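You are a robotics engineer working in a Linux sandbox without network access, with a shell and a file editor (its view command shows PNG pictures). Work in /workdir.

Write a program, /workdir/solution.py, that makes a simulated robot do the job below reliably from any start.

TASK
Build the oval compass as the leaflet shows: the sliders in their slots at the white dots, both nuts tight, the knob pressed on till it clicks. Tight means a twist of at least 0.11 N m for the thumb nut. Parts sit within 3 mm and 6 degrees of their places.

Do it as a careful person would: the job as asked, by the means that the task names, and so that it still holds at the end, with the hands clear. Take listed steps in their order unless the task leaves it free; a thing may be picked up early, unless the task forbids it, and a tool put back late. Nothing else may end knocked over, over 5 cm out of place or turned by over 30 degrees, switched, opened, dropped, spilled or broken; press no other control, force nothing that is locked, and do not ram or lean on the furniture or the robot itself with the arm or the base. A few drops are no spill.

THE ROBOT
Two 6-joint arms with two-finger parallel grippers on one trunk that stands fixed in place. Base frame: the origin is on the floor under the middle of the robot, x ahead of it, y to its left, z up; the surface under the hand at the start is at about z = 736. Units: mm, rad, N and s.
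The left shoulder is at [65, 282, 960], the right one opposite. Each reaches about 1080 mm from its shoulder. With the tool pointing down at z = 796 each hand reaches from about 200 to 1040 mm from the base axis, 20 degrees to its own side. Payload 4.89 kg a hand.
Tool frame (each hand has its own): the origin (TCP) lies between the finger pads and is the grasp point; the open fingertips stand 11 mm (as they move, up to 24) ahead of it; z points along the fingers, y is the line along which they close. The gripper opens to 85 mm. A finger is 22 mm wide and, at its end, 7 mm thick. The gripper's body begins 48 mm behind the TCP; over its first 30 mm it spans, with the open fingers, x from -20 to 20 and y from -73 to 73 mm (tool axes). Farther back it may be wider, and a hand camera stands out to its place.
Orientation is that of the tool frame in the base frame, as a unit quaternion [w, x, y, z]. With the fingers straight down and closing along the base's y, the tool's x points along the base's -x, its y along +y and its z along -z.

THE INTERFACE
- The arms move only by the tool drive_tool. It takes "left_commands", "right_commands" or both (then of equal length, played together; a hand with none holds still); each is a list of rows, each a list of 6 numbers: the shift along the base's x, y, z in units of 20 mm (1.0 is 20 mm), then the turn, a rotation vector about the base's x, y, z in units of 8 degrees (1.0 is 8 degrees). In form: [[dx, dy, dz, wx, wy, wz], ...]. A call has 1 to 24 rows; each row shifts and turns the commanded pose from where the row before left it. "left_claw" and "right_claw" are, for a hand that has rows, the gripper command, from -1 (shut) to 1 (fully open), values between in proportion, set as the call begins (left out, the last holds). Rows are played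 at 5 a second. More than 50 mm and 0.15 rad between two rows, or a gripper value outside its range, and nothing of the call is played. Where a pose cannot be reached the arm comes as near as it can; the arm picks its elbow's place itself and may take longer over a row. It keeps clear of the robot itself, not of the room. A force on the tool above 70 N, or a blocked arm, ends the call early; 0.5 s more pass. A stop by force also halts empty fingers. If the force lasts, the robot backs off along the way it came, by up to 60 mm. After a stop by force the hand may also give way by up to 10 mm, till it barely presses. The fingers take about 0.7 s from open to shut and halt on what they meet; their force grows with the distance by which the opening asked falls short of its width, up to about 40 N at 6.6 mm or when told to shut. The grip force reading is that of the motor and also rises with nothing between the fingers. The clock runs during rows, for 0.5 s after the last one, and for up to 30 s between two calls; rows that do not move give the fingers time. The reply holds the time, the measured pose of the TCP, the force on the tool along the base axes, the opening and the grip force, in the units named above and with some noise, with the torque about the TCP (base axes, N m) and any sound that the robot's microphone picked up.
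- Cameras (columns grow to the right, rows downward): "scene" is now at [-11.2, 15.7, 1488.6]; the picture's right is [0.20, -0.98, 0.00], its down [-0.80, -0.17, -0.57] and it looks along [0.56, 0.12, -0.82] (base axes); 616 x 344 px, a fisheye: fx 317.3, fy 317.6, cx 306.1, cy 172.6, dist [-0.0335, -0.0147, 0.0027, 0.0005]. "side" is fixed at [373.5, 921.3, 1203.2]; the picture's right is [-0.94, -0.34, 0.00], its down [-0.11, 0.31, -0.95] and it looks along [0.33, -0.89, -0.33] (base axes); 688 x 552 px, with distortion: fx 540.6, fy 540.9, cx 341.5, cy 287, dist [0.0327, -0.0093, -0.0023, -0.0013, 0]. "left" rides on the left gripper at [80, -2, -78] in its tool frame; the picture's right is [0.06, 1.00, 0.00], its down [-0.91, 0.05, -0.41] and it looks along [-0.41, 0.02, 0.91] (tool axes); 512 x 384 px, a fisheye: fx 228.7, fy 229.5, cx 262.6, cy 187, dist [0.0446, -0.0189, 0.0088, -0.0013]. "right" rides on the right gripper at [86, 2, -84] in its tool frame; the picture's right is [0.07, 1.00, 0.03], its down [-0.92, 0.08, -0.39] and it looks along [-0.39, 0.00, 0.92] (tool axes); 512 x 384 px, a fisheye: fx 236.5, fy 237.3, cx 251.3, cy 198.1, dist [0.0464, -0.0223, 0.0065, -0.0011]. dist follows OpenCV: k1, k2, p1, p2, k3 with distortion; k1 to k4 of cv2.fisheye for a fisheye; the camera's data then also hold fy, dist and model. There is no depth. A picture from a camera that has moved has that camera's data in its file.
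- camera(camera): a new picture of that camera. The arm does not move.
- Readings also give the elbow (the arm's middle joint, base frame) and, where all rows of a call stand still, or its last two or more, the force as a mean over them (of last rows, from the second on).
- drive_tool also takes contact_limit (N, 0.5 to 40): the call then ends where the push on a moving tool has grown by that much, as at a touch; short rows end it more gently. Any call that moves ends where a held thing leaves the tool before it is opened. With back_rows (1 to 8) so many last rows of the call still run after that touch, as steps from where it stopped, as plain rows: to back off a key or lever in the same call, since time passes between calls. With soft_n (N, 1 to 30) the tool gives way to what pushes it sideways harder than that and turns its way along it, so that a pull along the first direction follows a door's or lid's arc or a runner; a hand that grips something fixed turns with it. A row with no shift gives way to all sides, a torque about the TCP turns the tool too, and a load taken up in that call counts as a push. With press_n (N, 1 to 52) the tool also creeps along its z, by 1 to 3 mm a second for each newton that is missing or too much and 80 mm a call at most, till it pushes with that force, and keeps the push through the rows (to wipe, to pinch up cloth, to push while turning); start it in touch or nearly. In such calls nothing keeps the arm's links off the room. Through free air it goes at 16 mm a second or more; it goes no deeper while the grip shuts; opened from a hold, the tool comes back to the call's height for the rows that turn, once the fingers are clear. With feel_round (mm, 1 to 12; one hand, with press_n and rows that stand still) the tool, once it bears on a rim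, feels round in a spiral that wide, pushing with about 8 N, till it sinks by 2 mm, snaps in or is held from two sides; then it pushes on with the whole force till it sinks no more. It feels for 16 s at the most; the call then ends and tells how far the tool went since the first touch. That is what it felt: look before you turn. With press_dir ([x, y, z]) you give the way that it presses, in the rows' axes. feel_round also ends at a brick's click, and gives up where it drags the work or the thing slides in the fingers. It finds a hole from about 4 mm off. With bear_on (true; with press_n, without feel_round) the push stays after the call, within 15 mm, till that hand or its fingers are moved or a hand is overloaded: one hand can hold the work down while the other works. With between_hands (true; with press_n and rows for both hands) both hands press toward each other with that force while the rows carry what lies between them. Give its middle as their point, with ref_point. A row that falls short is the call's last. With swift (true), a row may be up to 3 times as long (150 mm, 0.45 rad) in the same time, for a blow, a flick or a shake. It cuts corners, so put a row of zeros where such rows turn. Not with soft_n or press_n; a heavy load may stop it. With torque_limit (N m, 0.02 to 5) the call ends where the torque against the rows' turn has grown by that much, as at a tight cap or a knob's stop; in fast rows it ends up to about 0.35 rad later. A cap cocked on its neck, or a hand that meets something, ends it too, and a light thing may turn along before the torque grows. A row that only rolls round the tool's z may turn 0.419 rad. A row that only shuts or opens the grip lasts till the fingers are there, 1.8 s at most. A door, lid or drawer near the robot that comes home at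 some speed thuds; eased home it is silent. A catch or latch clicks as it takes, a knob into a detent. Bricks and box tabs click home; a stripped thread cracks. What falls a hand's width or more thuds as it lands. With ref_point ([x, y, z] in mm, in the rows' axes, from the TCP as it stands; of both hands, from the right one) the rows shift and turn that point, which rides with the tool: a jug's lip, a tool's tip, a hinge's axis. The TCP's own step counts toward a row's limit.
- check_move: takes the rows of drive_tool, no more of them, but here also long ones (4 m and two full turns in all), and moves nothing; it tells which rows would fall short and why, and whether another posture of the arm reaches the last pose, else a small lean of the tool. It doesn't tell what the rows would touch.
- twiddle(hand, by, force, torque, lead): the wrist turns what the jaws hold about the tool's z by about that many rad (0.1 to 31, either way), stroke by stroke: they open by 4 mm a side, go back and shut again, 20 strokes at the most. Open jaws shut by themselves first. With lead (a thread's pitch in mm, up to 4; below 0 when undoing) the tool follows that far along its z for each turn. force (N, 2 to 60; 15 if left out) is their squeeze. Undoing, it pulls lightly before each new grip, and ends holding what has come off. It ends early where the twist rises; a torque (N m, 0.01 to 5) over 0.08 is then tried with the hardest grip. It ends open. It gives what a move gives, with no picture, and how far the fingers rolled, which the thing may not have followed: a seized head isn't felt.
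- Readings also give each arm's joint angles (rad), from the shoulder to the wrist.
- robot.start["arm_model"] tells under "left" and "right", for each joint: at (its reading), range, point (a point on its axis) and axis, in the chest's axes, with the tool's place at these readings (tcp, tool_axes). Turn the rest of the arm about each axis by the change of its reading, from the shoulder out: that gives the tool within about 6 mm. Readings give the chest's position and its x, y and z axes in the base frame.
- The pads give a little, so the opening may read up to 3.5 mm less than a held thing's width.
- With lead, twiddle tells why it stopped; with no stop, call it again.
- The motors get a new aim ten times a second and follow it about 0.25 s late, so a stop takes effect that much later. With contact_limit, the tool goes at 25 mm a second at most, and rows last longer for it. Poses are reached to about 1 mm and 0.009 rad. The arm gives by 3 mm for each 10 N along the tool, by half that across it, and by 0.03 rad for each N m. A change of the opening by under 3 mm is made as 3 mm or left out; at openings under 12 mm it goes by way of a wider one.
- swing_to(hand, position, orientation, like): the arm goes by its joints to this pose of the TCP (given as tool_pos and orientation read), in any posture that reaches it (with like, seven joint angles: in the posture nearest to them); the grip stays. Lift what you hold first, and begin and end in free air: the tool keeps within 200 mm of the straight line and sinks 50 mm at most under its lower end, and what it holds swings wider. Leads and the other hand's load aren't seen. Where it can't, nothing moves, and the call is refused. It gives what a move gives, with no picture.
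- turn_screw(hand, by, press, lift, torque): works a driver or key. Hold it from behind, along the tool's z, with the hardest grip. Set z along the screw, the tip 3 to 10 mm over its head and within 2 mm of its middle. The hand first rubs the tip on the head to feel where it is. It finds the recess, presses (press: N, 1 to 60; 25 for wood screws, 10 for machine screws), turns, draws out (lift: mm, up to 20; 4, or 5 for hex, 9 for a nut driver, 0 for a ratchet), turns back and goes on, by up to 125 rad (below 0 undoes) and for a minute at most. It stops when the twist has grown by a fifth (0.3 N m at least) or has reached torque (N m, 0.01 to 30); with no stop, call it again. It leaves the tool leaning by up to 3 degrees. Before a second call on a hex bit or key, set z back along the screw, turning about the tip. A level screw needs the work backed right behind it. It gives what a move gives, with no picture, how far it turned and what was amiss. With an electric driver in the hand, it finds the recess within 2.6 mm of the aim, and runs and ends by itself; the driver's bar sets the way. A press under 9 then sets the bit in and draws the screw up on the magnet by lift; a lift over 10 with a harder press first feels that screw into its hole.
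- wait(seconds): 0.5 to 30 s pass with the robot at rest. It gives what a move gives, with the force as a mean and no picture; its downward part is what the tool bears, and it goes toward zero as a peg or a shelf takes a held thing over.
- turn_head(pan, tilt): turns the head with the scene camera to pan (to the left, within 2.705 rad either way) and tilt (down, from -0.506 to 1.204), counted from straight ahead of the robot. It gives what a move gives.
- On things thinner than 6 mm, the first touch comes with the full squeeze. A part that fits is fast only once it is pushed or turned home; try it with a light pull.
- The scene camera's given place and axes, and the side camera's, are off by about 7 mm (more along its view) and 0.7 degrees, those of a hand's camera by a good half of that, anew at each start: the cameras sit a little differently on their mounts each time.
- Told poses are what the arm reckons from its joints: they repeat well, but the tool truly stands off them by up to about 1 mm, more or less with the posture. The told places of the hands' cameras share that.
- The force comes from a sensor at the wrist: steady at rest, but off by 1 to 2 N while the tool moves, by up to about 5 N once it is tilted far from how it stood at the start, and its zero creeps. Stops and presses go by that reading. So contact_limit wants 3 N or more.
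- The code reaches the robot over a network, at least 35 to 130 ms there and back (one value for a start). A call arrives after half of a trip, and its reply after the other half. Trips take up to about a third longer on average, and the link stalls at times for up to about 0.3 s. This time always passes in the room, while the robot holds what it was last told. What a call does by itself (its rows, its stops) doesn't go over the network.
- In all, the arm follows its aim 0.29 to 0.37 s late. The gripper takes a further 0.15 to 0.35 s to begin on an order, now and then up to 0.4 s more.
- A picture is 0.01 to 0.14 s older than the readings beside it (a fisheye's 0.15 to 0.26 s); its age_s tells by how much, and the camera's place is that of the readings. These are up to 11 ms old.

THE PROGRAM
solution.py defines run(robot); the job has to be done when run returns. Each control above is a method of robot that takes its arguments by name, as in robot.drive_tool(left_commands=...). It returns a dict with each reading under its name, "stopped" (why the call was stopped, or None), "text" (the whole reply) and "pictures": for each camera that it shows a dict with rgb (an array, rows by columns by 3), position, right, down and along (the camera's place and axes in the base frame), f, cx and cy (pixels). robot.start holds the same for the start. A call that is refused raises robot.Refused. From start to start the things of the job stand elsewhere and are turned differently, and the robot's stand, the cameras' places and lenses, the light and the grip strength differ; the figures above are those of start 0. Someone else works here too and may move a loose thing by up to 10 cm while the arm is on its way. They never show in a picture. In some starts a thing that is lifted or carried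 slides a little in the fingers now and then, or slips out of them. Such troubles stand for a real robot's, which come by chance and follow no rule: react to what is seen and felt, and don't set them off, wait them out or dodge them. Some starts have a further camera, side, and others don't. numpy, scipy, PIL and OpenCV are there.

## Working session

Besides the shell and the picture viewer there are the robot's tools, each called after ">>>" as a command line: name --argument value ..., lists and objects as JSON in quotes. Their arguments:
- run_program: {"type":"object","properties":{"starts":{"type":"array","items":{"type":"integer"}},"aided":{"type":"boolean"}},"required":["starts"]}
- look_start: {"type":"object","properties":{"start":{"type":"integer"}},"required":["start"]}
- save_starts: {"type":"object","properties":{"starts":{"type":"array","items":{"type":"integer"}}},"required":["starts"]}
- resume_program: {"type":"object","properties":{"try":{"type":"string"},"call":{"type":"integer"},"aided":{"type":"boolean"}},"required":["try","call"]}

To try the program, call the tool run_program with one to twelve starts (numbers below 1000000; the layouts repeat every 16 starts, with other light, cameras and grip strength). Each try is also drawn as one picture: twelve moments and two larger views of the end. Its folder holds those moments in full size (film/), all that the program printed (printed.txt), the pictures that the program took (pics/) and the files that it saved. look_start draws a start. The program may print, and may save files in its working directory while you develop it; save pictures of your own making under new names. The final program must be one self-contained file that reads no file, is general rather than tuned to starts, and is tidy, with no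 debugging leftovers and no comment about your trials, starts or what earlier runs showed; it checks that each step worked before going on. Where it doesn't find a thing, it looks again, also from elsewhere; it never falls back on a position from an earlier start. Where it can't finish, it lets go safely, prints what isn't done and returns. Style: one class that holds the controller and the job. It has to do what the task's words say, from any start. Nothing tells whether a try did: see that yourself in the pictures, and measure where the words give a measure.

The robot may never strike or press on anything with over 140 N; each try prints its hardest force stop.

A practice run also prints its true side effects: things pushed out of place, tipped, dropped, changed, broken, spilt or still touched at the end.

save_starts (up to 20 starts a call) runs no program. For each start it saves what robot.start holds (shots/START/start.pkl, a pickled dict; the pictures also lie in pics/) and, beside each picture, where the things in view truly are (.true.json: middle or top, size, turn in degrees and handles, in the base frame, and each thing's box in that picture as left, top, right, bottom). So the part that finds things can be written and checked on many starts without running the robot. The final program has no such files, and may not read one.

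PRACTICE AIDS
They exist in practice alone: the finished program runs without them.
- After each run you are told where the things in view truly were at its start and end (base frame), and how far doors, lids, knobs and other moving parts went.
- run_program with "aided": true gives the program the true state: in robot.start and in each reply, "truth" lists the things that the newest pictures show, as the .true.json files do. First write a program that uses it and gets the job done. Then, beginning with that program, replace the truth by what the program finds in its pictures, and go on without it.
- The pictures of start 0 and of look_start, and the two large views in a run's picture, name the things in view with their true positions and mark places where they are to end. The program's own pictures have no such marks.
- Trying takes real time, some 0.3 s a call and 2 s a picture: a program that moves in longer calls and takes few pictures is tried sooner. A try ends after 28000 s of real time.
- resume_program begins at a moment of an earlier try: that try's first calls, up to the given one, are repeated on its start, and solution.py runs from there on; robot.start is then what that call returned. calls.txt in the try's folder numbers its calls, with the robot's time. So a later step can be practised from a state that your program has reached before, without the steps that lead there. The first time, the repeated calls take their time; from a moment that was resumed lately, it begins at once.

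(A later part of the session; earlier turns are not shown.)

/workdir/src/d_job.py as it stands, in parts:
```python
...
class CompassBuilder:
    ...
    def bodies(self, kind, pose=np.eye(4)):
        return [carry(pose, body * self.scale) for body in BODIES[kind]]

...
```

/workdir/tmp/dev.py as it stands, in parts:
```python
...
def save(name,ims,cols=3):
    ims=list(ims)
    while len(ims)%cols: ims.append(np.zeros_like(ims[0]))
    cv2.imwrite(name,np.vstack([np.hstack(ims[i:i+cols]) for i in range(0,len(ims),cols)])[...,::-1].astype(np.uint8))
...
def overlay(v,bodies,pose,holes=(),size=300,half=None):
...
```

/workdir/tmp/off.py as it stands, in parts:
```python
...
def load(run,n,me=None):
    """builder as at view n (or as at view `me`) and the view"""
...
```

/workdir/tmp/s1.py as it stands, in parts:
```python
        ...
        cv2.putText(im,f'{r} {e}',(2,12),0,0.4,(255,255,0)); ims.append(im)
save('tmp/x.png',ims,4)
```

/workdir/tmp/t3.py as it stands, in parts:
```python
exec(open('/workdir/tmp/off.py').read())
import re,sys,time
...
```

>>> run_program --starts '[369,370,371,372,373,374,375,376,377,378,379,380]'

```text
start 369: the program ran to its end; ended at 943 s after 418 calls; force stops 0; side effects: none; picture: runs/054_start369/film.png
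truly, at the start (base frame, mm): slotted disc middle [811.0, 299.0, 745.0], turned 167.0 degrees; stud slider middle [670.0, 244.0, 751.0], turned 150.0 degrees; stud slider middle [674.0, -80.0, 751.0], turned 0.0 degrees; drawing arm middle [611.0, 103.0, 745.0], turned -84.0 degrees; collared pencil middle [931.0, 15.0, 791.0], turned -58.0 degrees; thumb nut middle [730.0, 70.0, 744.0], turned -17.0 degrees; thumb nut middle [898.0, 117.0, 744.0], turned 171.0 degrees; guide knob middle [787.0, 79.0, 746.0], turned -45.0 degrees; arm rest middle [683.0, 425.0, 745.0], turned -53.0 degrees; stem cap middle [666.0, 545.0, 763.0], turned -84.0 degrees; stem cap middle [622.0, 541.0, 763.0], turned -84.0 degrees; lead tube middle [798.0, 561.0, 776.0], turned -42.0 degrees; stem cap middle [662.0, 581.0, 763.0], turned -84.0 degrees; lead tube middle [764.0, 591.0, 776.0], turned -42.0 degrees; stem cap middle [618.0, 576.0, 763.0], turned -84.0 degrees; peg block middle [640.0, 579.0, 748.0], turned -84.0 degrees
truly, at the end (base frame, mm): slotted disc middle [634.0, 122.0, 745.0], turned 163.0 degrees; stud slider middle [647.0, 162.0, 759.0], turned -109.0 degrees; stud slider middle [605.0, 131.0, 759.0], turned -20.0 degrees; drawing arm middle [586.0, 118.0, 762.0], turned -144.0 degrees; collared pencil middle [526.0, 74.0, 776.0], turned -60.0 degrees; thumb nut middle [605.0, 131.0, 767.0], turned 171.0 degrees; thumb nut middle [647.0, 162.0, 767.0], turned -15.0 degrees; guide knob middle [571.0, 107.0, 772.0], turned 81.0 degrees; stem cap middle [622.0, 541.0, 763.0], turned -84.0 degrees; stem cap middle [618.0, 576.0, 763.0], turned -84.0 degrees; stem cap middle [615.0, 612.0, 763.0], turned -84.0 degrees; stem cap middle [666.0, 545.0, 763.0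], turned -84.0 degrees; stem cap middle [662.0, 581.0, 763.0], turned -84.0 degrees; peg block middle [640.0, 579.0, 748.0], turned -84.0 degrees; stem cap middle [658.0, 617.0, 763.0], turned -84.0 degrees; arm rest middle [683.0, 425.0, 745.0], turned -53.0 degrees
The compass is built.
views 77 real 870 cpu 34

start 370: the program ran to its end; ended at 938 s after 413 calls; force stops 0; side effects: none; picture: runs/054_start370/film.png
truly, at the start (base frame, mm): slotted disc middle [912.0, 114.0, 755.0], turned -94.0 degrees; stud slider middle [769.0, -45.0, 761.0], turned 61.0 degrees; stud slider middle [711.0, -157.0, 761.0], turned 137.0 degrees; drawing arm middle [662.0, 82.0, 755.0], turned -150.0 degrees; collared pencil middle [1048.0, -105.0, 802.0], turned -90.0 degrees; thumb nut middle [807.0, -86.0, 754.0], turned 167.0 degrees; thumb nut middle [902.0, -179.0, 754.0], turned -63.0 degrees; guide knob middle [788.0, 30.0, 756.0], turned 55.0 degrees; set case middle [726.0, -456.0, 751.0], turned -100.0 degrees
truly, at the end (base frame, mm): slotted disc middle [655.0, 78.0, 755.0], turned -95.0 degrees; stud slider middle [614.0, 82.0, 770.0], turned -5.0 degrees; stud slider middle [653.0, 46.0, 770.0], turned -95.0 degrees; drawing arm middle [671.0, 30.0, 772.0], turned -42.0 degrees; collared pencil middle [729.0, -21.0, 787.0], turned -101.0 degrees; thumb nut middle [614.0, 82.0, 778.0], turned 147.0 degrees; thumb nut middle [653.0, 46.0, 778.0], turned -77.0 degrees; guide knob middle [685.0, 18.0, 782.0], turned 117.0 degrees; stem cap middle [750.0, 479.0, 773.0], turned -56.0 degrees; set case middle [726.0, -456.0, 751.0], turned -100.0 degrees; set case middle [740.0, -563.0, 751.0], turned -93.0 degrees; stem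 cap middle [770.0, 449.0, 773.0], turned -56.0 degrees; stem cap middle [787.0, 503.0, 773.0], turned -56.0 degrees; peg block middle [788.0, 461.0, 758.0], turned -56.0 degrees; stem cap middle [790.0, 419.0, 773.0], turned -56.0 degrees; stem cap middle [807.0, 473.0, 773.0], turned -56.0 degrees
The compass is built.
views 74 real 875 cpu 32

start 371: the program ran to its end; ended at 1091 s after 477 calls; force stops 0; side effects: none; picture: runs/054_start371/film.png
truly, at the start (base frame, mm): slotted disc middle [802.0, 49.0, 755.0], turned -11.0 degrees; stud slider middle [557.0, -118.0, 761.0], turned 166.0 degrees; stud slider middle [733.0, -264.0, 761.0], turned 156.0 degrees; drawing arm middle [802.0, 256.0, 755.0], turned -27.0 degrees; collared pencil middle [916.0, -240.0, 798.0], turned -104.0 degrees; thumb nut middle [834.0, -201.0, 754.0], turned 91.0 degrees; thumb nut middle [710.0, -307.0, 754.0], turned -65.0 degrees; guide knob middle [576.0, -285.0, 756.0], turned -22.0 degrees; set case middle [677.0, -559.0, 752.0], turned -105.0 degrees; arm rest middle [841.0, 175.0, 757.0], turned -107.0 degrees; pencil holder middle [916.0, -240.0, 765.0], turned -104.0 degrees; stem cap middle [723.0, 363.0, 774.0], turned -74.0 degrees; set case middle [678.0, -662.0, 752.0], turned -92.0 degrees; stem cap middle [714.0, 397.0, 774.0], turned -74.0 degrees; stem cap middle [766.0, 375.0, 774.0], turned -74.0 degrees
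truly, at the end (base frame, mm): slotted disc middle [699.0, -4.0, 755.0], turned 4.0 degrees; stud slider middle [728.0, -2.0, 769.0], turned -177.0 degrees; stud slider middle [703.0, -43.0, 769.0], turned -86.0 degrees; drawing arm middle [740.0, 17.0, 771.0], turned 58.0 degrees; collared pencil middle [847.0, 104.0, 754.0], turned 51.0 degrees; thumb nut middle [703.0, -43.0, 776.0], turned -15.0 degrees; thumb nut middle [728.0, -2.0, 776.0], turned -154.0 degrees; guide knob middle [749.0, 31.0, 780.0], turned -163.0 degrees; set case middle [677.0, -559.0, 752.0], turned -105.0 degrees; set case middle [678.0, -662.0, 752.0], turned -92.0 degrees; stem cap middle [714.0, 397.0, 774.0], turned -74.0 degrees; stem cap middle [723.0, 363.0, 774.0], turned -74.0 degrees; peg block middle [735.0, 403.0, 759.0], turned -74.0 degrees; stem cap middle [756.0, 409.0, 774.0], turned -74.0 degrees; stem cap middle [766.0, 375.0, 774.0], turned -74.0 degrees; display stand middle [832.0, 606.0, 807.0], turned -92.0 degrees
pencil: the pencil does not go into its place
pencil: the pencil is not in its place
pencil: the fingers met something on their way to the pencil
The compass is built.
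views 91 real 985 cpu 40

start 372: the program ran to its end; ended at 1491 s after 695 calls; force stops 0; side effects: none; picture: runs/054_start372/film.png
truly, at the start (base frame, mm): slotted disc middle [929.0, 183.0, 746.0], turned -69.0 degrees; stud slider middle [893.0, 20.0, 752.0], turned 40.0 degrees; stud slider middle [849.0, -106.0, 752.0], turned 139.0 degrees; drawing arm middle [738.0, 336.0, 753.0], turned -74.0 degrees; collared pencil middle [1024.0, -67.0, 787.0], turned -5.0 degrees; thumb nut middle [797.0, 109.0, 745.0], turned -39.0 degrees; thumb nut middle [827.0, 16.0, 745.0], turned -56.0 degrees; guide knob middle [886.0, -51.0, 747.0], turned 83.0 degrees; arm rest middle [793.0, 417.0, 747.0], turned -62.0 degrees; set case middle [807.0, -383.0, 743.0], turned -90.0 degrees
truly, at the end (base frame, mm): slotted disc middle [678.0, 101.0, 746.0], turned -68.0 degrees; stud slider middle [643.0, 87.0, 759.0], turned 23.0 degrees; stud slider middle [688.0, 76.0, 759.0], turned -70.0 degrees; drawing arm middle [708.0, 72.0, 761.0], turned -12.0 degrees; collared pencil middle [971.0, -9.0, 745.0], turned -53.0 degrees; thumb nut middle [643.0, 87.0, 766.0], turned -131.0 degrees; thumb nut middle [688.0, 76.0, 766.0], turned -149.0 degrees; guide knob middle [724.0, 68.0, 770.0], turned 67.0 degrees; stem cap middle [768.0, 631.0, 765.0], turned -31.0 degrees; stem cap middle [799.0, 613.0, 765.0], turned -31.0 degrees; stem cap middle [791.0, 669.0, 765.0], turned -31.0 degrees; set case middle [808.0, -470.0, 743.0], turned -90.0 degrees
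arm: the arm left the fingers
pencil: the pencil left the fingers
pencil: no hand can take the pencil as it lies
pencil: no hand can take the pencil as it lies
pencil: no hand can take the pencil as it lies
pencil: no hand can take the pencil as it lies
pencil: no hand can take the pencil as it lies
pencil: no hand can take the pencil as it lies
pencil: no hand can take the pencil as it lies
pencil: no hand can take the pencil as it lies
pencil: no hand can take the pencil as it lies
pencil: no hand can take the pencil as it lies
pencil: no hand can take the pencil as it lies
Not done: pencil
views 192 real 1244 cpu 96

start 373: the program ran to its end; ended at 1220 s after 546 calls; force stops 0; side effects: none; picture: runs/054_start373/film.png
truly, at the start (base frame, mm): slotted disc middle [708.0, 170.0, 747.0], turned 75.0 degrees; stud slider middle [675.0, -106.0, 754.0], turned 128.0 degrees; stud slider middle [536.0, -68.0, 754.0], turned -170.0 degrees; drawing arm middle [892.0, 179.0, 748.0], turned -90.0 degrees; collared pencil middle [844.0, -90.0, 791.0], turned -107.0 degrees; thumb nut middle [852.0, 47.0, 746.0], turned 0.0 degrees; thumb nut middle [708.0, -32.0, 746.0], turned -162.0 degrees; guide knob middle [865.0, -1.0, 748.0], turned 77.0 degrees; stem cap middle [626.0, 458.0, 767.0], turned -40.0 degrees; arm rest middle [744.0, 351.0, 748.0], turned -101.0 degrees; stem cap middle [598.0, 481.0, 767.0], turned -40.0 degrees; stem cap middle [654.0, 492.0, 767.0], turned -40.0 degrees; stem cap middle [571.0, 505.0, 767.0], turned -40.0 degrees; stem cap middle [627.0, 515.0, 767.0], turned -40.0 degrees; peg block middle [612.0, 498.0, 752.0], turned -40.0 degrees; stem cap middle [599.0, 538.0, 767.0], turned -40.0 degrees
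truly, at the end (base frame, mm): slotted disc middle [656.0, 124.0, 747.0], turned 75.0 degrees; stud slider middle [694.0, 114.0, 761.0], turned 165.0 degrees; stud slider middle [664.0, 153.0, 761.0], turned -107.0 degrees; drawing arm middle [649.0, 170.0, 764.0], turned 129.0 degrees; collared pencil middle [604.0, 225.0, 777.0], turned -80.0 degrees; thumb nut middle [694.0, 114.0, 769.0], turned -6.0 degrees; thumb nut middle [664.0, 153.0, 769.0], turned 179.0 degrees; guide knob middle [638.0, 183.0, 773.0], turned 25.0 degrees; stem cap middle [571.0, 505.0, 767.0], turned -40.0 degrees; stem cap middle [599.0, 538.0, 767.0], turned -40.0 degrees; stem cap middle [598.0, 481.0, 767.0], turned -40.0 degrees; stem cap middle [627.0, 515.0, 767.0], turned -40.0 degrees; stem cap middle [626.0, 458.0, 767.0], turned -40.0 degrees; peg block middle [612.0, 498.0, 752.0], turned -40.0 degrees; stem cap middle [654.0, 492.0, 767.0], turned -40.0 degrees; set case middle [698.0, -433.0, 745.0], turned -70.0 degrees
arm: the arm left the fingers
arm: the arm is not to be found
arm: the arm is not to be found
The compass is built.
views 112 real 1051 cpu 57

start 374: the program ran to its end; ended at 864 s after 400 calls; force stops 0; side effects: none; picture: runs/054_start374/film.png
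truly, at the start (base frame, mm): slotted disc middle [811.0, 50.0, 755.0], turned -11.0 degrees; stud slider middle [571.0, -112.0, 761.0], turned 165.0 degrees; stud slider middle [629.0, -62.0, 761.0], turned -48.0 degrees; drawing arm middle [856.0, 54.0, 772.0], turned 7.0 degrees; collared pencil middle [866.0, -135.0, 803.0], turned -109.0 degrees; thumb nut middle [688.0, -79.0, 754.0], turned 180.0 degrees; thumb nut middle [711.0, -137.0, 754.0], turned 169.0 degrees; guide knob middle [700.0, 4.0, 756.0], turned -11.0 degrees; arm rest middle [777.0, 290.0, 755.0], turned -109.0 degrees; stem cap middle [642.0, 441.0, 773.0], turned -97.0 degrees; stem cap middle [598.0, 446.0, 773.0], turned -97.0 degrees; stem cap middle [646.0, 476.0, 773.0], turned -97.0 degrees; stem cap middle [603.0, 482.0, 773.0], turned -97.0 degrees; peg block middle [624.0, 479.0, 758.0], turned -97.0 degrees; stem cap middle [651.0, 512.0, 773.0], turned -97.0 degrees; stem cap middle [607.0, 518.0, 773.0], turned -97.0 degrees
truly, at the end (base frame, mm): slotted disc middle [658.0, 51.0, 755.0], turned -13.0 degrees; stud slider middle [689.0, 44.0, 770.0], turned 166.0 degrees; stud slider middle [647.0, 9.0, 770.0], turned 77.0 degrees; drawing arm middle [707.0, 59.0, 773.0], turned 40.0 degrees; collared pencil middle [767.0, 109.0, 787.0], turned -94.0 degrees; thumb nut middle [647.0, 9.0, 778.0], turned 76.0 degrees; thumb nut middle [689.0, 44.0, 778.0], turned 63.0 degrees; guide knob middle [722.0, 71.0, 783.0], turned 95.0 degrees; peg block middle [624.0, 479.0, 758.0], turned -97.0 degrees; set case middle [682.0, -573.0, 751.0], turned -89.0 degrees; set case middle [680.0, -486.0, 751.0], turned -89.0 degrees; display stand middle [743.0, 721.0, 799.0],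 turned -79.0 degrees
arm: the arm does not sit in the fingers as it was taken
The compass is built.
views 80 real 817 cpu 38

start 375: the program ran to its end; ended at 889 s after 403 calls; force stops 0; side effects: none; picture: runs/054_start375/film.png
truly, at the start (base frame, mm): slotted disc middle [881.0, -47.0, 748.0], turned 151.0 degrees; stud slider middle [840.0, -321.0, 755.0], turned -75.0 degrees; stud slider middle [661.0, -180.0, 755.0], turned -137.0 degrees; drawing arm middle [771.0, 12.0, 758.0], turned 152.0 degrees; collared pencil middle [949.0, -315.0, 794.0], turned -83.0 degrees; thumb nut middle [836.0, -230.0, 747.0], turned -112.0 degrees; thumb nut middle [1005.0, -148.0, 747.0], turned 57.0 degrees; guide knob middle [888.0, -315.0, 749.0], turned -86.0 degrees; set case middle [754.0, -603.0, 745.0], turned -89.0 degrees
truly, at the end (base frame, mm): slotted disc middle [733.0, -25.0, 748.0], turned 159.0 degrees; stud slider middle [705.0, -14.0, 763.0], turned -23.0 degrees; stud slider middle [748.0, 14.0, 763.0], turned -111.0 degrees; drawing arm middle [685.0, -26.0, 765.0], turned -147.0 degrees; collared pencil middle [622.0, -66.0, 779.0], turned -56.0 degrees; thumb nut middle [705.0, -14.0, 771.0], turned 57.0 degrees; thumb nut middle [748.0, 14.0, 771.0], turned -151.0 degrees; guide knob middle [670.0, -36.0, 775.0], turned -20.0 degrees; set case middle [754.0, -603.0, 745.0], turned -89.0 degrees; set case middle [725.0, -702.0, 745.0], turned -81.0 degrees
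The compass is built.
views 76 real 819 cpu 34

start 376: the program ran to its end; ended at 929 s after 438 calls; force stops 0; side effects: none; picture: runs/054_start376/film.png
truly, at the start (base frame, mm): slotted disc middle [846.0, 106.0, 743.0], turned -137.0 degrees; stud slider middle [869.0, -54.0, 750.0], turned 35.0 degrees; stud slider middle [699.0, -215.0, 750.0], turned 33.0 degrees; drawing arm middle [750.0, 104.0, 747.0], turned -77.0 degrees; collared pencil middle [928.0, -158.0, 790.0], turned -78.0 degrees; thumb nut middle [772.0, -56.0, 742.0], turned 144.0 degrees; thumb nut middle [802.0, -183.0, 742.0], turned -51.0 degrees; guide knob middle [588.0, 64.0, 744.0], turned 87.0 degrees; set case middle [649.0, -449.0, 740.0], turned -84.0 degrees; arm rest middle [813.0, 322.0, 743.0], turned -76.0 degrees; stem cap middle [724.0, 450.0, 762.0], turned -131.0 degrees; stem cap middle [691.0, 479.0, 762.0], turned -131.0 degrees; set case middle [662.0, -549.0, 740.0], turned -95.0 degrees; stem cap middle [748.0, 477.0, 762.0], turned -131.0 degrees; stem cap middle [715.0, 506.0, 762.0], turned -131.0 degrees; pencil holder middle [928.0, -158.0, 754.0], turned -78.0 degrees
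truly, at the end (base frame, mm): slotted disc middle [703.0, 51.0, 743.0], turned -132.0 degrees; stud slider middle [671.0, 79.0, 758.0], turned -43.0 degrees; stud slider middle [682.0, 28.0, 758.0], turned 45.0 degrees; drawing arm middle [686.0, 5.0, 761.0], turned -79.0 degrees; collared pencil middle [701.0, -69.0, 775.0], turned -65.0 degrees; thumb nut middle [671.0, 79.0, 766.0], turned 129.0 degrees; thumb nut middle [682.0, 28.0, 766.0], turned -52.0 degrees; guide knob middle [690.0, -13.0, 770.0], turned 82.0 degrees; set case middle [662.0, -549.0, 740.0], turned -95.0 degrees; set case middle [649.0, -449.0, 740.0], turned -84.0 degrees; stem cap middle [691.0, 479.0, 762.0], turned -131.0 degrees; stem cap middle [724.0, 450.0, 762.0], turned -131.0 degrees; peg block middle [731.0, 491.0, 747.0], turned -131.0 degrees; stem cap middle [748.0, 477.0, 762.0], turned -131.0 degrees
The compass is built.
views 75 real 891 cpu 36

start 377: the program ran to its end; ended at 807 s after 364 calls; force stops 0; side effects: none; picture: runs/054_start377/film.png
truly, at the start (base frame, mm): slotted disc middle [499.0, 215.0, 752.0], turned 152.0 degrees; stud slider middle [671.0, 161.0, 758.0], turned -10.0 degrees; stud slider middle [797.0, 106.0, 758.0], turned 165.0 degrees; drawing arm middle [852.0, 235.0, 753.0], turned -70.0 degrees; collared pencil middle [844.0, 54.0, 795.0], turned -71.0 degrees; thumb nut middle [524.0, 69.0, 751.0], turned -105.0 degrees; thumb nut middle [705.0, 3.0, 751.0], turned -104.0 degrees; guide knob middle [640.0, 218.0, 753.0], turned 5.0 degrees; stem cap middle [553.0, 575.0, 772.0], turned -88.0 degrees; arm rest middle [662.0, 413.0, 753.0], turned -82.0 degrees; stem cap middle [597.0, 577.0,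 772.0], turned -88.0 degrees; stem cap middle [552.0, 611.0, 772.0], turned -88.0 degrees; stem cap middle [596.0, 613.0, 772.0], turned -88.0 degrees; peg block middle [574.0, 612.0, 757.0], turned -88.0 degrees; stem cap middle [551.0, 647.0, 772.0], turned -88.0 degrees; stem cap middle [595.0, 649.0, 772.0], turned -88.0 degrees
truly, at the end (base frame, mm): slotted disc middle [534.0, 173.0, 752.0], turned 157.0 degrees; stud slider middle [549.0, 208.0, 766.0], turned 66.0 degrees; stud slider middle [507.0, 185.0, 766.0], turned 156.0 degrees; drawing arm middle [488.0, 174.0, 768.0], turned -150.0 degrees; collared pencil middle [428.0, 139.0, 781.0], turned -136.0 degrees; thumb nut middle [549.0, 208.0, 773.0], turned -155.0 degrees; thumb nut middle [507.0, 185.0, 773.0], turned -164.0 degrees; guide knob middle [474.0, 165.0, 777.0], turned 166.0 degrees; stem cap middle [553.0, 575.0, 772.0], turned -88.0 degrees; stem cap middle [551.0, 647.0, 772.0], turned -88.0 degrees; stem cap middle [597.0, 577.0, 772.0], turned -88.0 degrees; stem cap middle [596.0, 613.0, 772.0], turned -88.0 degrees; peg block middle [574.0, 612.0, 757.0], turned -88.0 degrees; stem cap middle [595.0, 649.0, 772.0], turned -88.0 degrees; arm rest middle [662.0, 413.0, 753.0], turned -82.0 degrees; set case middle [694.0, -426.0, 750.0], turned -84.0 degrees
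The compass is built.
views 71 real 769 cpu 31

start 378: the program ran to its end; ended at 872 s after 402 calls; force stops 0; side effects: none; picture: runs/054_start378/film.png
truly, at the start (base frame, mm): slotted disc middle [820.0, 2.0, 750.0], turned -106.0 degrees; stud slider middle [758.0, -121.0, 756.0], turned -167.0 degrees; stud slider middle [757.0, -229.0, 756.0], turned -90.0 degrees; drawing arm middle [775.0, 212.0, 750.0], turned 152.0 degrees; collared pencil middle [834.0, -122.0, 793.0], turned -103.0 degrees; thumb nut middle [572.0, -34.0, 749.0], turned 83.0 degrees; thumb nut middle [655.0, -34.0, 749.0], turned 163.0 degrees; guide knob middle [636.0, -85.0, 751.0], turned -173.0 degrees; set case middle [640.0, -448.0, 747.0], turned -93.0 degrees; stem cap middle [666.0, 478.0, 769.0], turned -92.0 degrees; stem cap middle [710.0, 477.0, 769.0], turned -92.0 degrees; lead tube middle [802.0, 418.0, 780.0], turned -74.0 degrees; set case middle [590.0, -562.0, 747.0], turned -86.0 degrees; pencil holder middle [834.0, -122.0, 759.0], turned -103.0 degrees; stem cap middle [668.0, 514.0, 769.0], turned -92.0 degrees; lead tube middle [791.0, 460.0, 780.0], turned -74.0 degrees
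truly, at the end (base frame, mm): slotted disc middle [706.0, 49.0, 750.0], turned -110.0 degrees; stud slider middle [670.0, 62.0, 763.0], turned 158.0 degrees; stud slider middle [696.0, 22.0, 763.0], turned -111.0 degrees; drawing arm middle [708.0, 4.0, 766.0], turned -57.0 degrees; collared pencil middle [747.0, -54.0, 779.0], turned -105.0 degrees; thumb nut middle [696.0, 22.0, 771.0], turned 159.0 degrees; thumb nut middle [670.0, 62.0, 771.0], turned -161.0 degrees; guide knob middle [717.0, -10.0, 775.0], turned -58.0 degrees; set case middle [590.0, -562.0, 747.0], turned -86.0 degrees; stem cap middle [669.0, 550.0, 769.0], turned -92.0 degrees; stem cap middle [668.0, 514.0, 769.0], turned -92.0 degrees; stem cap middle [666.0, 478.0, 769.0], turned -92.0 degrees; set case middle [640.0, -448.0, 747.0], turned -93.0 degrees; peg block middle [690.0, 513.0, 754.0], turned -92.0 degrees; stem cap middle [713.0, 548.0, 769.0], turned -92.0 degrees; stem cap middle [711.0, 512.0, 769.0], turned -92.0 degrees
knob: the jaws did not close on the knob
The compass is built.
views 76 real 815 cpu 30

start 379: the program ran to its end; ended at 924 s after 433 calls; force stops 0; side effects: none; picture: runs/054_start379/film.png
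truly, at the start (base frame, mm): slotted disc middle [814.0, 137.0, 749.0], turned -135.0 degrees; stud slider middle [774.0, -172.0, 755.0], turned -129.0 degrees; stud slider middle [588.0, -128.0, 755.0], turned 103.0 degrees; drawing arm middle [769.0, -5.0, 754.0], turned -92.0 degrees; collared pencil middle [938.0, -41.0, 796.0], turned -109.0 degrees; thumb nut middle [730.0, -16.0, 748.0], turned -155.0 degrees; thumb nut middle [843.0, -72.0, 748.0], turned -149.0 degrees; guide knob middle [584.0, 19.0, 750.0], turned 52.0 degrees; stem cap middle [627.0, 476.0, 767.0], turned -123.0 degrees; stem cap middle [590.0, 500.0, 767.0], turned -123.0 degrees; stem cap middle [647.0, 506.0, 767.0], turned -123.0 degrees; stem cap middle [610.0, 530.0, 767.0], turned -123.0 degrees; peg block middle [628.0, 518.0, 752.0], turned -123.0 degrees; stem cap middle [666.0, 536.0, 767.0], turned -123.0 degrees; arm rest middle [802.0, 364.0, 749.0], turned -93.0 degrees; lead tube middle [776.0, 482.0, 778.0], turned -31.0 degrees
truly, at the end (base frame, mm): slotted disc middle [658.0, 132.0, 749.0], turned -124.0 degrees; stud slider middle [623.0, 156.0, 764.0], turned 145.0 degrees; stud slider middle [641.0, 105.0, 764.0], turned 56.0 degrees; drawing arm middle [649.0, 83.0, 766.0], turned -71.0 degrees; collared pencil middle [675.0, 11.0, 781.0], turned -100.0 degrees; thumb nut middle [623.0, 156.0, 772.0], turned -174.0 degrees; thumb nut middle [641.0, 105.0, 772.0], turned 174.0 degrees; guide knob middle [655.0, 65.0, 776.0], turned 67.0 degrees; stem cap middle [590.0, 500.0, 767.0], turned -123.0 degrees; stem cap middle [610.0, 530.0, 767.0], turned -123.0 degrees; stem cap middle [630.0, 560.0, 767.0], turned -123.0 degrees; stem cap middle [627.0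, 476.0, 767.0], turned -123.0 degrees; stem cap middle [647.0, 506.0, 767.0], turned -123.0 degrees; peg block middle [628.0, 518.0, 752.0], turned -123.0 degrees; stem cap middle [666.0, 536.0, 767.0], turned -123.0 degrees; set case middle [756.0, -512.0, 745.0], turned -84.0 degrees
arm: the arm left the fingers
The compass is built.
views 84 real 858 cpu 36

start 380: the program ran to its end; ended at 933 s after 416 calls; force stops 0; side effects: none; picture: runs/054_start380/film.png
truly, at the start (base frame, mm): slotted disc middle [891.0, 87.0, 740.0], turned -39.0 degrees; stud slider middle [674.0, 38.0, 746.0], turned -86.0 degrees; stud slider middle [789.0, -214.0, 746.0], turned -49.0 degrees; drawing arm middle [830.0, 21.0, 752.0], turned -117.0 degrees; collared pencil middle [874.0, -156.0, 786.0], turned -89.0 degrees; thumb nut middle [634.0, -53.0, 739.0], turned -54.0 degrees; thumb nut middle [867.0, -263.0, 739.0], turned 83.0 degrees; guide knob middle [687.0, -55.0, 741.0], turned 55.0 degrees; set case middle [710.0, -479.0, 736.0], turned -85.0 degrees; stem cap middle [662.0, 398.0, 758.0], turned -46.0 degrees; stem cap middle [637.0, 424.0, 758.0], turned -46.0 degrees; pencil holder middle [874.0, -156.0, 750.0], turned -89.0 degrees; stem cap middle [612.0, 450.0, 758.0], turned -46.0 degrees; stem cap middle [694.0, 428.0, 758.0], turned -46.0 degrees; peg block middle [653.0, 439.0, 743.0], turned -46.0 degrees; stem cap middle [669.0, 454.0, 758.0], turned -46.0 degrees
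truly, at the end (base frame, mm): slotted disc middle [604.0, 176.0, 740.0], turned -65.0 degrees; stud slider middle [566.0, 158.0, 755.0], turned -155.0 degrees; stud slider middle [617.0, 148.0, 754.0], turned 114.0 degrees; drawing arm middle [640.0, 143.0, 757.0], turned -12.0 degrees; collared pencil middle [714.0, 128.0, 771.0], turned -63.0 degrees; thumb nut middle [566.0, 158.0, 763.0], turned 173.0 degrees; thumb nut middle [617.0, 148.0, 762.0], turned -56.0 degrees; guide knob middle [658.0, 140.0, 767.0], turned 143.0 degrees; peg block middle [653.0, 439.0, 743.0], turned -46.0 degrees; stem cap middle [662.0, 398.0, 758.0], turned -46.0 degrees; stem cap middle [694.0, 428.0, 758.0], turned -46.0 degrees; set case middle [710.0, -479.0, 736.0], turned -85.0 degrees; set case middle [718.0, -581.0, 736.0], turned -95.0 degrees; display stand middle [760.0, 667.0, 785.0], turned -140.0 degrees; lead tube middle [784.0, 463.0, 773.0], turned -82.0 degrees; lead tube middle [822.0, 517.0, 773.0], turned -82.0 degrees
The compass is built.
views 75 real 867 cpu 34
```

```bash
cd /workdir && n=$(grep -m1 "fit_knob () -> " runs/054_start371/log.txt | awk '{print $1}'); tmp/lg 054_start371 $n 999 'sight_part|align|probe|fit .*(disc|nut)|see_disc' 185
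```

```text
356 796 snap v64 right <[789.8 -29. 105.] h148.1 t179.6>
356 796 see_arm (v64) -> True arm <[738.4 17.6 15.8] h58.4 t0.2>(0.40, 0.52) disc h4.1
356 796 true_up () -> None 
356 796 fit_knob () -> None 
358 801 snap v65 right <[938.3 -163.7 200.1] h-177.2 t157.6>
360 804 snap v66 right <[976.4 -242.7 150.2] h-177.3 t167.9>
360 804 fit ((v65, v66), pencil, <[915.3 -239.8 14.] h-164.5 t0.0>, (6, 6, 0.10, 0, 0, 12)) -> (<[916.1 -239.3 14.] h-168.2 t0.0>, 0.89) 
360 804 fit ((v65, v66), pencil, <[882.6 -249.5 10.3] h-164.5 t95.5>, (6, 6, 0.10, 0, 0, 12)) -> (<[885. -251.5 10.3] h-160.0 t95.5>, 0.29) 
360 804 fit ((v65, v66), pencil, <[948. -230.1 10.3] h15.5 t95.5>, (6, 6, 0.10, 0, 0, 12)) -> (<[950.2 -225.9 10.3] h20.0 t95.5>, 0.21) 
360 804 measure (pencil, (v65, v66), (sight(0.80 [916. -240. 66.]), sight(0.71 [915. -240. 66.]))) -> True pencil <[916.1 -239.3 14.] h-168.2 t0.0>
360 804 choose_grip (pencil, <[775.1 77. 1.2] h58.4 t0.0>, 6) -> (right, grip(lean 0 cost 0.0 direct True at [0. 0. 34.4])) 
362 812 drive 18 c4 <[916.4 -238.9 72.2] h176.6 t179.8> F [-0.3, -0.4, -0.1] M 0.02 gap 18.8 
363 814 drive 2 0 {} <[916.5 -238.8 72.3] h176.6 t179.8> F [-1.0, -0.3, 0.5] M 0.01 gap 6.8 
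363 814 grasp (pencil, grip(lean 0 cost 0.0 direct True at [0.3 0. 34.3])) -> None 
365 818 snap v67 right <[916.4 -238.8 133.9] h176.6 t179.8>
365 818 fit ((v67), pencil, <[916. -239. 75.6] h-3.4 t0.2>, (1, 1, 8, 0, 6, 0.50)) -> (<[916.1 -238.9 75.] h-3.4 t0.3>, 1.00) 
365 818 fit ((v67), pencil, <[916. -239. 75.6] h-3.4 t0.2>, (1, 1, 8, 0, 6, 0.50)) -> (<[916.1 -238.9 75.] h-3.4 t0.3>, 1.00) 
365 818 fit ((v67), pencil, <[916. -239. 66.6] h-3.4 t0.2>, (1, 1, 8, 0, 6, 0.50)) -> (<[916.1 -238.9 75.2] h-3.4 t0.4>, 1.00) 
365 818 see_held (v67) -> None pencil <[916.1 -238.9 75.] h-3.4 t0.3>
368 826 snap v68 right <[817.7 10.7 85.1] h148.4 t179.8>
368 826 see_arm (v68) -> True arm <[738.5 17.8 15.8] h58.3 t0.3>(1.00, 0.52) disc h3.1
368 826 fit ((v68), pencil, <[817.6 11.2 11.5] h-31.6 t0.2>, (1, 1, 8, 0, 6, 0.50)) -> (<[816. 12. 14.7] h-31.6 t1.8>, 0.98) 
368 826 fit ((v68), pencil, <[817.6 11.2 11.5] h-31.6 t0.2>, (1, 1, 8, 0, 6, 0.50)) -> (<[816.1 11.9 14.6] h-31.6 t1.6>, 1.00) 
368 826 fit ((v68), pencil, <[817.6 11.2 2.5] h-31.6 t0.2>, (1, 1, 8, 0, 6, 0.50)) -> (<[825.6 6. 2.3] h-31.6 t8.8>, 0.67) 
368 826 see_held (v68) -> None pencil <[816. 12. 14.7] h-31.6 t1.8>
370 832 drive 6 c4 <[775. 76.9 95.2] h-151.4 t178.3> F [0.3, -0.6, 0.5] M 0.01 gap 6.1 
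374 841 drive 18 c4 <[775.4 77.7 78.5] h-151.6 t178.0> F [0.1, 0.9, 2.4] M 0.0 gap 6.1 TOUCH
374 841 insert (<[775. 77.2 71.4] h-151.7 t178.3>, 20.23) -> False 
376 845 snap v69 right <[818. 9.3 84.5] h148.3 t179.3>
376 845 see_arm (v69) -> True arm <[737.8 17.4 15.8] h59.3 t0.3>(1.27, 0.52) disc h3.2
376 845 fit ((v69), pencil, <[815.4 10.4 11.5] h-31.7 t2.4>, (1, 1, 8, 0, 6, 0.50)) -> (<[816.8 9.8 13.7] h-31.7 t0.7>, 1.00) 
376 845 fit ((v69), pencil, <[815.4 10.4 11.5] h-31.7 t2.4>, (1, 1, 8, 0, 6, 0.50)) -> (<[815.1 10.9 15.7] h-31.7 t3.0>, 0.98) 
376 845 fit ((v69), pencil, <[815.4 10.4 2.5] h-31.7 t2.4>, (1, 1, 8, 0, 6, 0.50)) -> (<[826.4 3.2 0.6] h-31.6 t9.9>, 0.63) 
376 845 see_held (v69) -> None pencil <[816.8 9.8 13.7] h-31.7 t0.7>
378 851 drive 5 c4 <[773.8 76.6 95.9] h-150.5 t179.9> F [-0.1, 0.0, -0.1] M 0.01 gap 6.1 
380 856 drive 18 c4 <[774.2 77.8 86.2] h-150.7 t179.8> F [-0.3, -0.4, 2.2] M 0.0 gap 6.1 TOUCH
380 856 insert (<[773.5 77. 71.7] h-150.7 t180.0>, 20.23) -> False 
382 859 snap v70 right <[818.3 9.8 84.7] h149.3 t179.7>
382 859 see_arm (v70) -> True arm <[737.6 17.4 15.8] h59.4 t0.2>(1.13, 0.48) disc h3.5
382 859 fit ((v70), pencil, <[817.7 10.4 11.3] h-30.7 t0.3>, (1, 1, 8, 0, 6, 0.50)) -> (<[817.4 10.6 14.7] h-30.7 t0.8>, 0.98) 
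382 859 fit ((v70), pencil, <[817.7 10.4 11.3] h-30.7 t0.3>, (1, 1, 8, 0, 6, 0.50)) -> (<[816.3 11.3 16.] h-30.7 t2.1>, 1.00) 
382 859 fit ((v70), pencil, <[817.7 10.4 2.3] h-30.7 t0.3>, (1, 1, 8, 0, 6, 0.50)) -> (<[827.6 3.9 1.4] h-30.8 t10.7>, 0.68) 
382 859 see_held (v70) -> None pencil <[817.4 10.6 14.7] h-30.7 t0.8>
384 866 drive 6 c4 <[774.7 75.8 95.5] h-150.3 t179.4> F [-0.3, -0.8, -0.5] M 0.02 gap 6.1 
387 872 drive 18 c4 <[774.4 76.7 85.1] h-150.6 t179.1> F [-0.3, -0.9, 1.5] M 0.01 gap 6.1 TOUCH
387 872 insert (<[774. 76.3 71.2] h-150.6 t179.5>, 20.23) -> False 
387 872 fit_pencil () RAISED the pencil does not go into its place
390 885 drive 35 c4 <[916. -239.4 104.6] h176.4 t179.6> F [0.2, -0.9, 0.9] M 0.0 gap 6.1 TOUCH
390 885 free_spot () -> <[705. -150. 0.] h-3.2 t0.0> 
394 900 drive 35 c4 <[705.6 -150. 69.7] h176.6 t179.5> F [0.1, 0.5, 0.6] M 0.0 gap 6.1 TOUCH
396 904 put_down () -> None 
396 904 recover () -> None 
398 906 snap v71 right <[760.5 -57.9 163.7] h-168.4 t165.6>
400 909 snap v72 right <[712.4 -138.8 74.7] h-167.4 t179.8>
400 909 fit ((v71, v72), pencil, <[585.8 -153.8 10.3] h-178.5 t95.5>, (6, 6, 0.10, 0, 0, 12)) -> (<[584.1 -154.2 10.3] h-178.2 t95.5>, 0.47) 
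400 909 fit ((v71, v72), pencil, <[690.3 -151.1 10.3] h1.5 t95.5>, (6, 6, 0.10, 0, 0, 12)) -> (<[689.8 -151.1 10.3] h1.4 t95.5>, 0.80) 
400 909 measure (pencil, (v71, v72), (sight(0.86 [638. -152. 5.]), sight(0.87 [638. -152. 5.]))) -> True pencil <[689.8 -151.1 10.3] h1.4 t95.5>
400 909 choose_grip (pencil, <[773.1 77.5 1.1] h59.4 t0.0>, 6) -> (left, grip(lean 60 cost 30.9 direct True at [-1.8 0. 43.4])) 
404 922 snap v73 left <[738.3 -124.8 118.2] h144.8 t165.7>
406 925 snap v74 left <[692. -193.9 74.9] h144.5 t179.7>
406 925 fit ((v73, v74), pencil, <[690.5 -150.9 10.3] h1.4 t95.5>, (6, 6, 0.10, 0, 0, 12)) -> (<[690. -151.2 10.3] h1.5 t95.5>, 0.83) 
406 925 fit ((v73, v74), pencil, <[586. -153.4 10.3] h-178.6 t95.5>, (6, 6, 0.10, 0, 0, 12)) -> (<[582.9 -152.2 10.3] h179.9 t95.5>, 0.45) 
406 925 measure (pencil, (v73, v74), (sight(0.79 [637. -153. 5.]), sight(0.83 [638. -152. 5.]))) -> True pencil <[690. -151.2 10.3] h1.5 t95.5>
406 925 choose_grip (pencil, <[773.1 77.5 1.1] h59.4 t0.0>, 36) -> (left, grip(lean 60 cost 30.9 direct True at [-1.8 0. 43.4])) 
408 931 drive 9 c4 <[632.9 -152.4 27.7] h-178.5 t144.4> F [-0.3, 0.6, 0.0] M 0.02 gap 19.2 
409 933 drive 2 0 {} <[632.9 -152.4 27.7] h-178.5 t144.4> F [-0.4, 0.6, -0.3] M 0.02 gap 6.8 
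409 933 grasp (pencil, grip(lean 60 cost 30.9 direct True at [-2. 0. 43.2])) -> None 
411 936 snap v75 left <[633. -152.3 88.8] h-178.5 t144.4>
411 936 fit ((v75), pencil, <[690.2 -150.7 65.5] h2.5 t95.6>, (1, 1, 8, 0, 6, 0.50)) -> (<[690.5 -150.4 62.1] h3.8 t92.7>, 0.67) 
411 936 fit ((v75), pencil, <[690.2 -150.7 65.5] h2.5 t95.6>, (1, 1, 8, 0, 6, 0.50)) -> (<[691.1 -150.3 62.5] h2.7 t94.2>, 0.70) 
411 936 fit ((v75), pencil, <[690.2 -150.7 56.5] h2.5 t95.6>, (1, 1, 8, 0, 6, 0.50)) -> (<[686.3 -150.5 65.3] h2.1 t98.2>, 0.53) 
411 936 see_held (v75) -> None pencil <[690.5 -150.4 62.1] h3.8 t92.7>
414 944 snap v76 left <[799.7 0. 87.3] h131.0 t179.9>
414 944 see_arm (v76) -> True arm <[737.2 17.2 15.7] h59.5 t0.5>(1.00, 0.39) disc h3.7
414 944 fit ((v76), pencil, <[820.4 -23.5 6.1] h131.1 t57.1>, (1, 1, 8, 0, 6, 0.50)) -> (<[821.9 -23.4 8.1] h131.2 t58.1>, 0.33) 
414 944 fit ((v76), pencil, <[820.4 -23.5 6.1] h131.1 t57.1>, (1, 1, 8, 0, 6, 0.50)) -> (<[822.9 -26. 9.7] h130.8 t60.9>, 0.26) 
414 944 fit ((v76), pencil, <[820.4 -23.5 -2.9] h131.1 t57.1>, (1, 1, 8, 0, 6, 0.50)) -> (<[821.1 -23.1 5.1] h130.8 t57.6>, 0.36) 
414 944 see_held (v76) -> None pencil <[820.4 -23.5 6.1] h131.1 t57.1>
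417 954 drive 6 c4 <[798.9 121. 95.2] h-120.6 t122.5> F [1.5, -2.2, 0.4] M -0.3 gap 6.1 
419 960 drive 18 c4 <[798.8 121.4 69.9] h-120.2 t123.1> F [1.6, -2.2, 0.0] M -0.32 gap 6.1 
419 960 insert (<[798.8 121.2 71.] h-120.4 t122.9>, 20.23) -> True 
423 969 snap v77 left <[810.5 27.4 106.7] h174.6 t179.5>
423 969 see_arm (v77) -> True arm <[737. 17. 15.8] h59.6 t0.2>(1.65, 0.43, 4.84) disc h4.0
423 969 fit ((v77), pencil, <[772.3 77.2 1.] h59.6 t0.0>, (2, 2, 1, 2, 2, 0)) -> (<[777.2 77.9 1.3] h59.7 t4.2>, 0.41) 
425 972 snap v78 left <[824.6 39.2 107.2] h157.7 t179.7>
425 972 see_arm (v78) -> True arm <[737.4 17.1 15.7] h59.5 t0.5>(1.24, 0.37, 5.49) disc h3.6
425 972 fit ((v78), pencil, <[772.7 77.2 0.6] h59.5 t0.0>, (2, 2, 1, 2, 2, 0)) -> (<[770.5 81.6 0.7] h59.6 t1.6>, 0.48) 
425 972 confirm (pencil, <[57.5 0. 6.] h0.0 t0.0>) RAISED the pencil is not in its place
425 972 fit_pencil () RAISED the pencil is not in its place
427 976 recover () -> None 
429 979 snap v79 left <[858.6 137. 165.5] h164.2 t166.0>
431 982 snap v80 left <[849.3 62.7 76.4] h164.8 t179.5>
431 982 fit ((v79, v80), pencil, <[808.1 135.2 10.3] h62.4 t95.5>, (6, 6, 0.10, 0, 0, 12)) -> (<[806.2 133.8 10.3] h64.0 t95.5>, 0.51) 
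431 982 fit ((v79, v80), pencil, <[759.7 42.6 10.3] h-117.6 t95.5>, (6, 6, 0.10, 0, 0, 12)) -> (<[760.4 41.8 10.3] h-116.9 t95.5>, 0.41) 
431 982 fit ((v79, v80), pencil, <[807.4 134.8 24.] h62.4 t95.5>, (6, 6, 6, 15, 15, 12)) -> (<[804.9 129.5 -0.5] h-125.7 t62.9>, 0.87) 
431 982 fit ((v79, v80), pencil, <[759. 42.2 24.] h-117.6 t95.5>, (6, 6, 6, 15, 15, 12)) -> (<[758.1 39.6 18.8] h-70.8 t91.4>, 0.54) 
431 982 measure (pencil, (v79, v80), (sight(0.80 [783. 83. 5.]), sight(0.88 [784. 89. 5.]))) -> True pencil <[804.9 129.5 -0.5] h-125.7 t62.9>
431 982 choose_grip (pencil, <[772.7 77.2 0.6] h59.5 t0.0>, 6) -> (left, grip(lean 30 cost 18.7 direct True at [6.7 -0. 39.5])) 
433 990 drive 14 c4 <[781.9 84.5 39.6] h-121.9 t147.1> F [-0.9, 1.0, 0.8] M -0.1 gap 18.8 TOUCH
433 990 grasp (pencil, grip(lean 30 cost 18.7 direct True at [6.7 -0. 39.5])) RAISED the fingers met something on their way to the pencil
433 990 fit_pencil () RAISED the fingers met something on their way to the pencil
435 994 recover () -> None 
437 998 snap v81 left <[868.2 149.9 135.8] h165.6 t165.5>
439 1001 snap v82 left <[847.9 66.7 74.9] h164.7 t179.8>
439 1001 fit ((v81, v82), pencil, <[809.9 138.4 10.3] h59.4 t95.5>, (6, 6, 0.10, 0, 0, 12)) -> (<[808.5 137.2 10.3] h60.4 t95.5>, 0.51) 
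439 1001 fit ((v81, v82), pencil, <[756.7 48.4 10.3] h-120.6 t95.5>, (6, 6, 0.10, 0, 0, 12)) -> (<[758.7 51.3 10.3] h-120.6 t95.5>, 0.49) 
439 1001 fit ((v81, v82), pencil, <[809. 137.9 23.2] h59.4 t95.5>, (6, 6, 6, 15, 15, 12)) -> (<[807.4 134.9 2.2] h-131.6 t72.1>, 0.92) 
439 1001 fit ((v81, v82), pencil, <[755.8 47.9 23.2] h-120.6 t95.5>, (6, 6, 6, 15, 15, 12)) -> (<[754.6 46.4 19.1] h-98.8 t93.2>, 0.66) 
439 1001 measure (pencil, (v81, v82), (sight(0.83 [782. 87. 5.]), sight(0.89 [783. 93. 5.]))) -> True pencil <[807.4 134.9 2.2] h-131.6 t72.1>
439 1001 choose_grip (pencil, <[772.7 77.2 0.6] h59.5 t0.0>, 6) -> (right, grip(lean 38 cost 20.6 direct True at [7. -0. 42.1])) 
444 1016 snap v83 right <[785.2 176.6 149.] h-153.7 t160.3>
446 1019 snap v84 right <[847.2 109.7 88.1] h-154.2 t168.0>
446 1019 fit ((v83, v84), pencil, <[811.9 140.9 10.3] h59.2 t95.5>, (6, 6, 0.10, 0, 0, 12)) -> (<[809.2 137.9 10.3] h60.2 t95.5>, 0.49) 
446 1019 fit ((v83, v84), pencil, <[758.4 51.1 10.3] h-120.8 t95.5>, (6, 6, 0.10, 0, 0, 12)) -> (<[759.3 51.8 10.3] h-120.3 t95.5>, 0.45) 
446 1019 fit ((v83, v84), pencil, <[809.8 138.1 25.3] h59.2 t95.5>, (6, 6, 6, 15, 15, 12)) -> (<[807.4 134.1 0.] h-141.5 t66.4>, 0.86) 
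446 1019 fit ((v83, v84), pencil, <[756.3 48.3 25.3] h-120.8 t95.5>, (6, 6, 6, 15, 15, 12)) -> (<[755.5 50.6 39.7] h-126.8 t110.7>, 0.59) 
446 1019 measure (pencil, (v83, v84), (sight(0.86 [791. 89. 5.]), sight(0.84 [785. 96. 5.]))) -> True pencil <[807.4 134.1 0.] h-141.5 t66.4>
446 1019 choose_grip (pencil, <[772.7 77.2 0.6] h59.5 t0.0>, 36) -> (right, grip(lean 46 cost 31.5 direct True at [0.5 -0. 41.9])) 
448 1026 drive 11 c4 <[782.4 95. 39.6] h-116.2 t158.8> F [0.2, -0.3, -0.4] M 0.05 gap 18.8 
449 1028 drive 2 0 {} <[782.4 95. 39.5] h-116.2 t158.8> F [0.0, -0.3, -0.3] M 0.05 gap 6.8 
449 1028 grasp (pencil, grip(lean 46 cost 31.5 direct True at [-0.3 0. 41.7])) -> None 
451 1031 snap v85 right <[781.8 94.8 101.] h-116.2 t158.8>
451 1031 fit ((v85), pencil, <[807.5 133.6 25.3] h-105.0 t66.5>, (1, 1, 8, 0, 6, 0.50)) -> (<[807.3 133.3 24.1] h-105.4 t65.9>, 0.09) 
451 1031 fit ((v85), pencil, <[807.5 133.6 25.3] h-105.0 t66.5>, (1, 1, 8, 0, 6, 0.50)) -> (<[801.4 126.4 28.1] h-108.7 t59.9>, 0.21) 
451 1031 fit ((v85), pencil, <[807.5 133.6 16.3] h-105.0 t66.5>, (1, 1, 8, 0, 6, 0.50)) -> (<[801.7 123.3 19.7] h-108.9 t58.5>, 0.35) 
451 1031 see_held (v85) -> None pencil <[807.5 133.6 25.3] h-105.0 t66.5>
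453 1036 snap v86 right <[816.2 10.8 99.8] h148.1 t180.0>
453 1036 see_arm (v86) -> True arm <[735.9 16.5 15.8] h61.7 t0.2>(2.99, 1.63) disc h4.1
453 1036 fit ((v86), pencil, <[832.8 5. 12.7] h148.1 t46.0>, (1, 1, 8, 0, 6, 0.50)) -> (<[830.1 5.8 12.9] h148.1 t43.9>, 0.22) 
453 1036 fit ((v86), pencil, <[832.8 5. 12.7] h148.1 t46.0>, (1, 1, 8, 0, 6, 0.50)) -> (<[827.6 9.5 25.5] h147.9 t39.6>, 0.22) 
453 1036 fit ((v86), pencil, <[832.8 5. 3.7] h148.1 t46.0>, (1, 1, 8, 0, 6, 0.50)) -> (<[825.5 9.3 24.4] h148.0 t39.7>, 0.34) 
453 1036 see_held (v86) -> None pencil <[832.8 5. 12.7] h148.1 t46.0>
455 1042 drive 5 c4 <[791.1 33.1 98.4] h121.6 t134.1> F [2.6, -1.4, -0.2] M 0.12 gap 6.8 
459 1052 drive 18 c4 <[792.2 32.8 72.] h121.7 t134.1> F [2.3, -2.3, 0.1] M 0.06 gap 6.8 
459 1052 insert (<[792.4 32.8 73.9] h121.7 t134.0>, 20.23) -> True 
463 1059 snap v87 right <[786. -23. 104.8] h123.0 t179.7>
463 1059 see_arm (v87) -> True arm <[735.6 16.5 15.8] h62.0 t0.2>(3.14, 1.83, 9.17) disc h4.4
463 1059 fit ((v87), pencil, <[768.4 78.1 1.1] h62.0 t0.0>, (2, 2, 1, 2, 2, 0)) -> (<[772.2 77. 1.1] h62.0 t1.0>, 0.39) 
465 1062 snap v88 right <[812.1 12.1 105.4] h132.2 t179.9>
465 1062 see_arm (v88) -> True arm <[735.9 16.7 15.8] h62.0 t0.2>(3.28, 1.47, 10.10) disc h3.8
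465 1062 fit ((v88), pencil, <[768.6 78.3 1.1] h62.0 t0.0>, (2, 2, 1, 2, 2, 0)) -> (<[766.1 82.8 1.3] h62.0 t2.5>, 0.58) 
465 1062 confirm (pencil, <[57.5 0. 6.] h0.0 t0.0>) -> None 
467 1065 snap v89 right <[783.9 -38. 105.1] h138.9 t179.8>
467 1065 see_arm (v89) -> True arm <[735.7 16.4 15.9] h62.0 t0.1>(3.52, 2.06, 8.64) disc h4.7
469 1073 drive 9 c4 <[743.5 31.1 55.1] h-117.8 t179.9> F [0.8, -1.1, 0.1] M 0.0 gap 26.8 
470 1074 drive 2 0 {} <[743.5 31.1 55.2] h-117.8 t179.9> F [0.3, -1.0, 0.4] M 0.0 gap 17.3 
470 1074 grasp (arm, ns) -> None 
471 1076 drive 4 c4 <[748.5 31. 55.5] h-121.8 t179.7> F [-0.7, -0.2, -0.4] M -0.01 gap 17.3 
473 1080 nudge (arm, <[739.8 17.4 15.9] h57.9 t0.0>, <[17.5 0. 15.] h0.0 t0.0>, 18.00) -> None 
475 1084 snap v90 right <[792.5 -24.8 104.9] h152.0 t179.8>
475 1084 see_arm (v90) -> True arm <[739.3 16.7 15.8] h58.3 t0.1>(0.97, 0.79, 0.75) disc h4.8
475 1084 true_up () -> None 
475 1084 fit_pencil () -> None 
```

```bash
cd /workdir && cat > tmp/t1.py <<'EOF'
exec(open('/workdir/tmp/off.py').read())
ims=[]
for n in (67,68,69,70,75,76,80,84,85,86,87,88):
    b,v=load('054_start371',n)
    ims.append(overlay(v,b.bodies('pencil'),b.pencil.pose,size=300,half=85))
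    cv2.putText(ims[-1],str(n),(2,14),0,0.5,(255,255,0))
save('tmp/x.png',ims,4)
EOF
python tmp/t1.py
```

```text
(no output)
```

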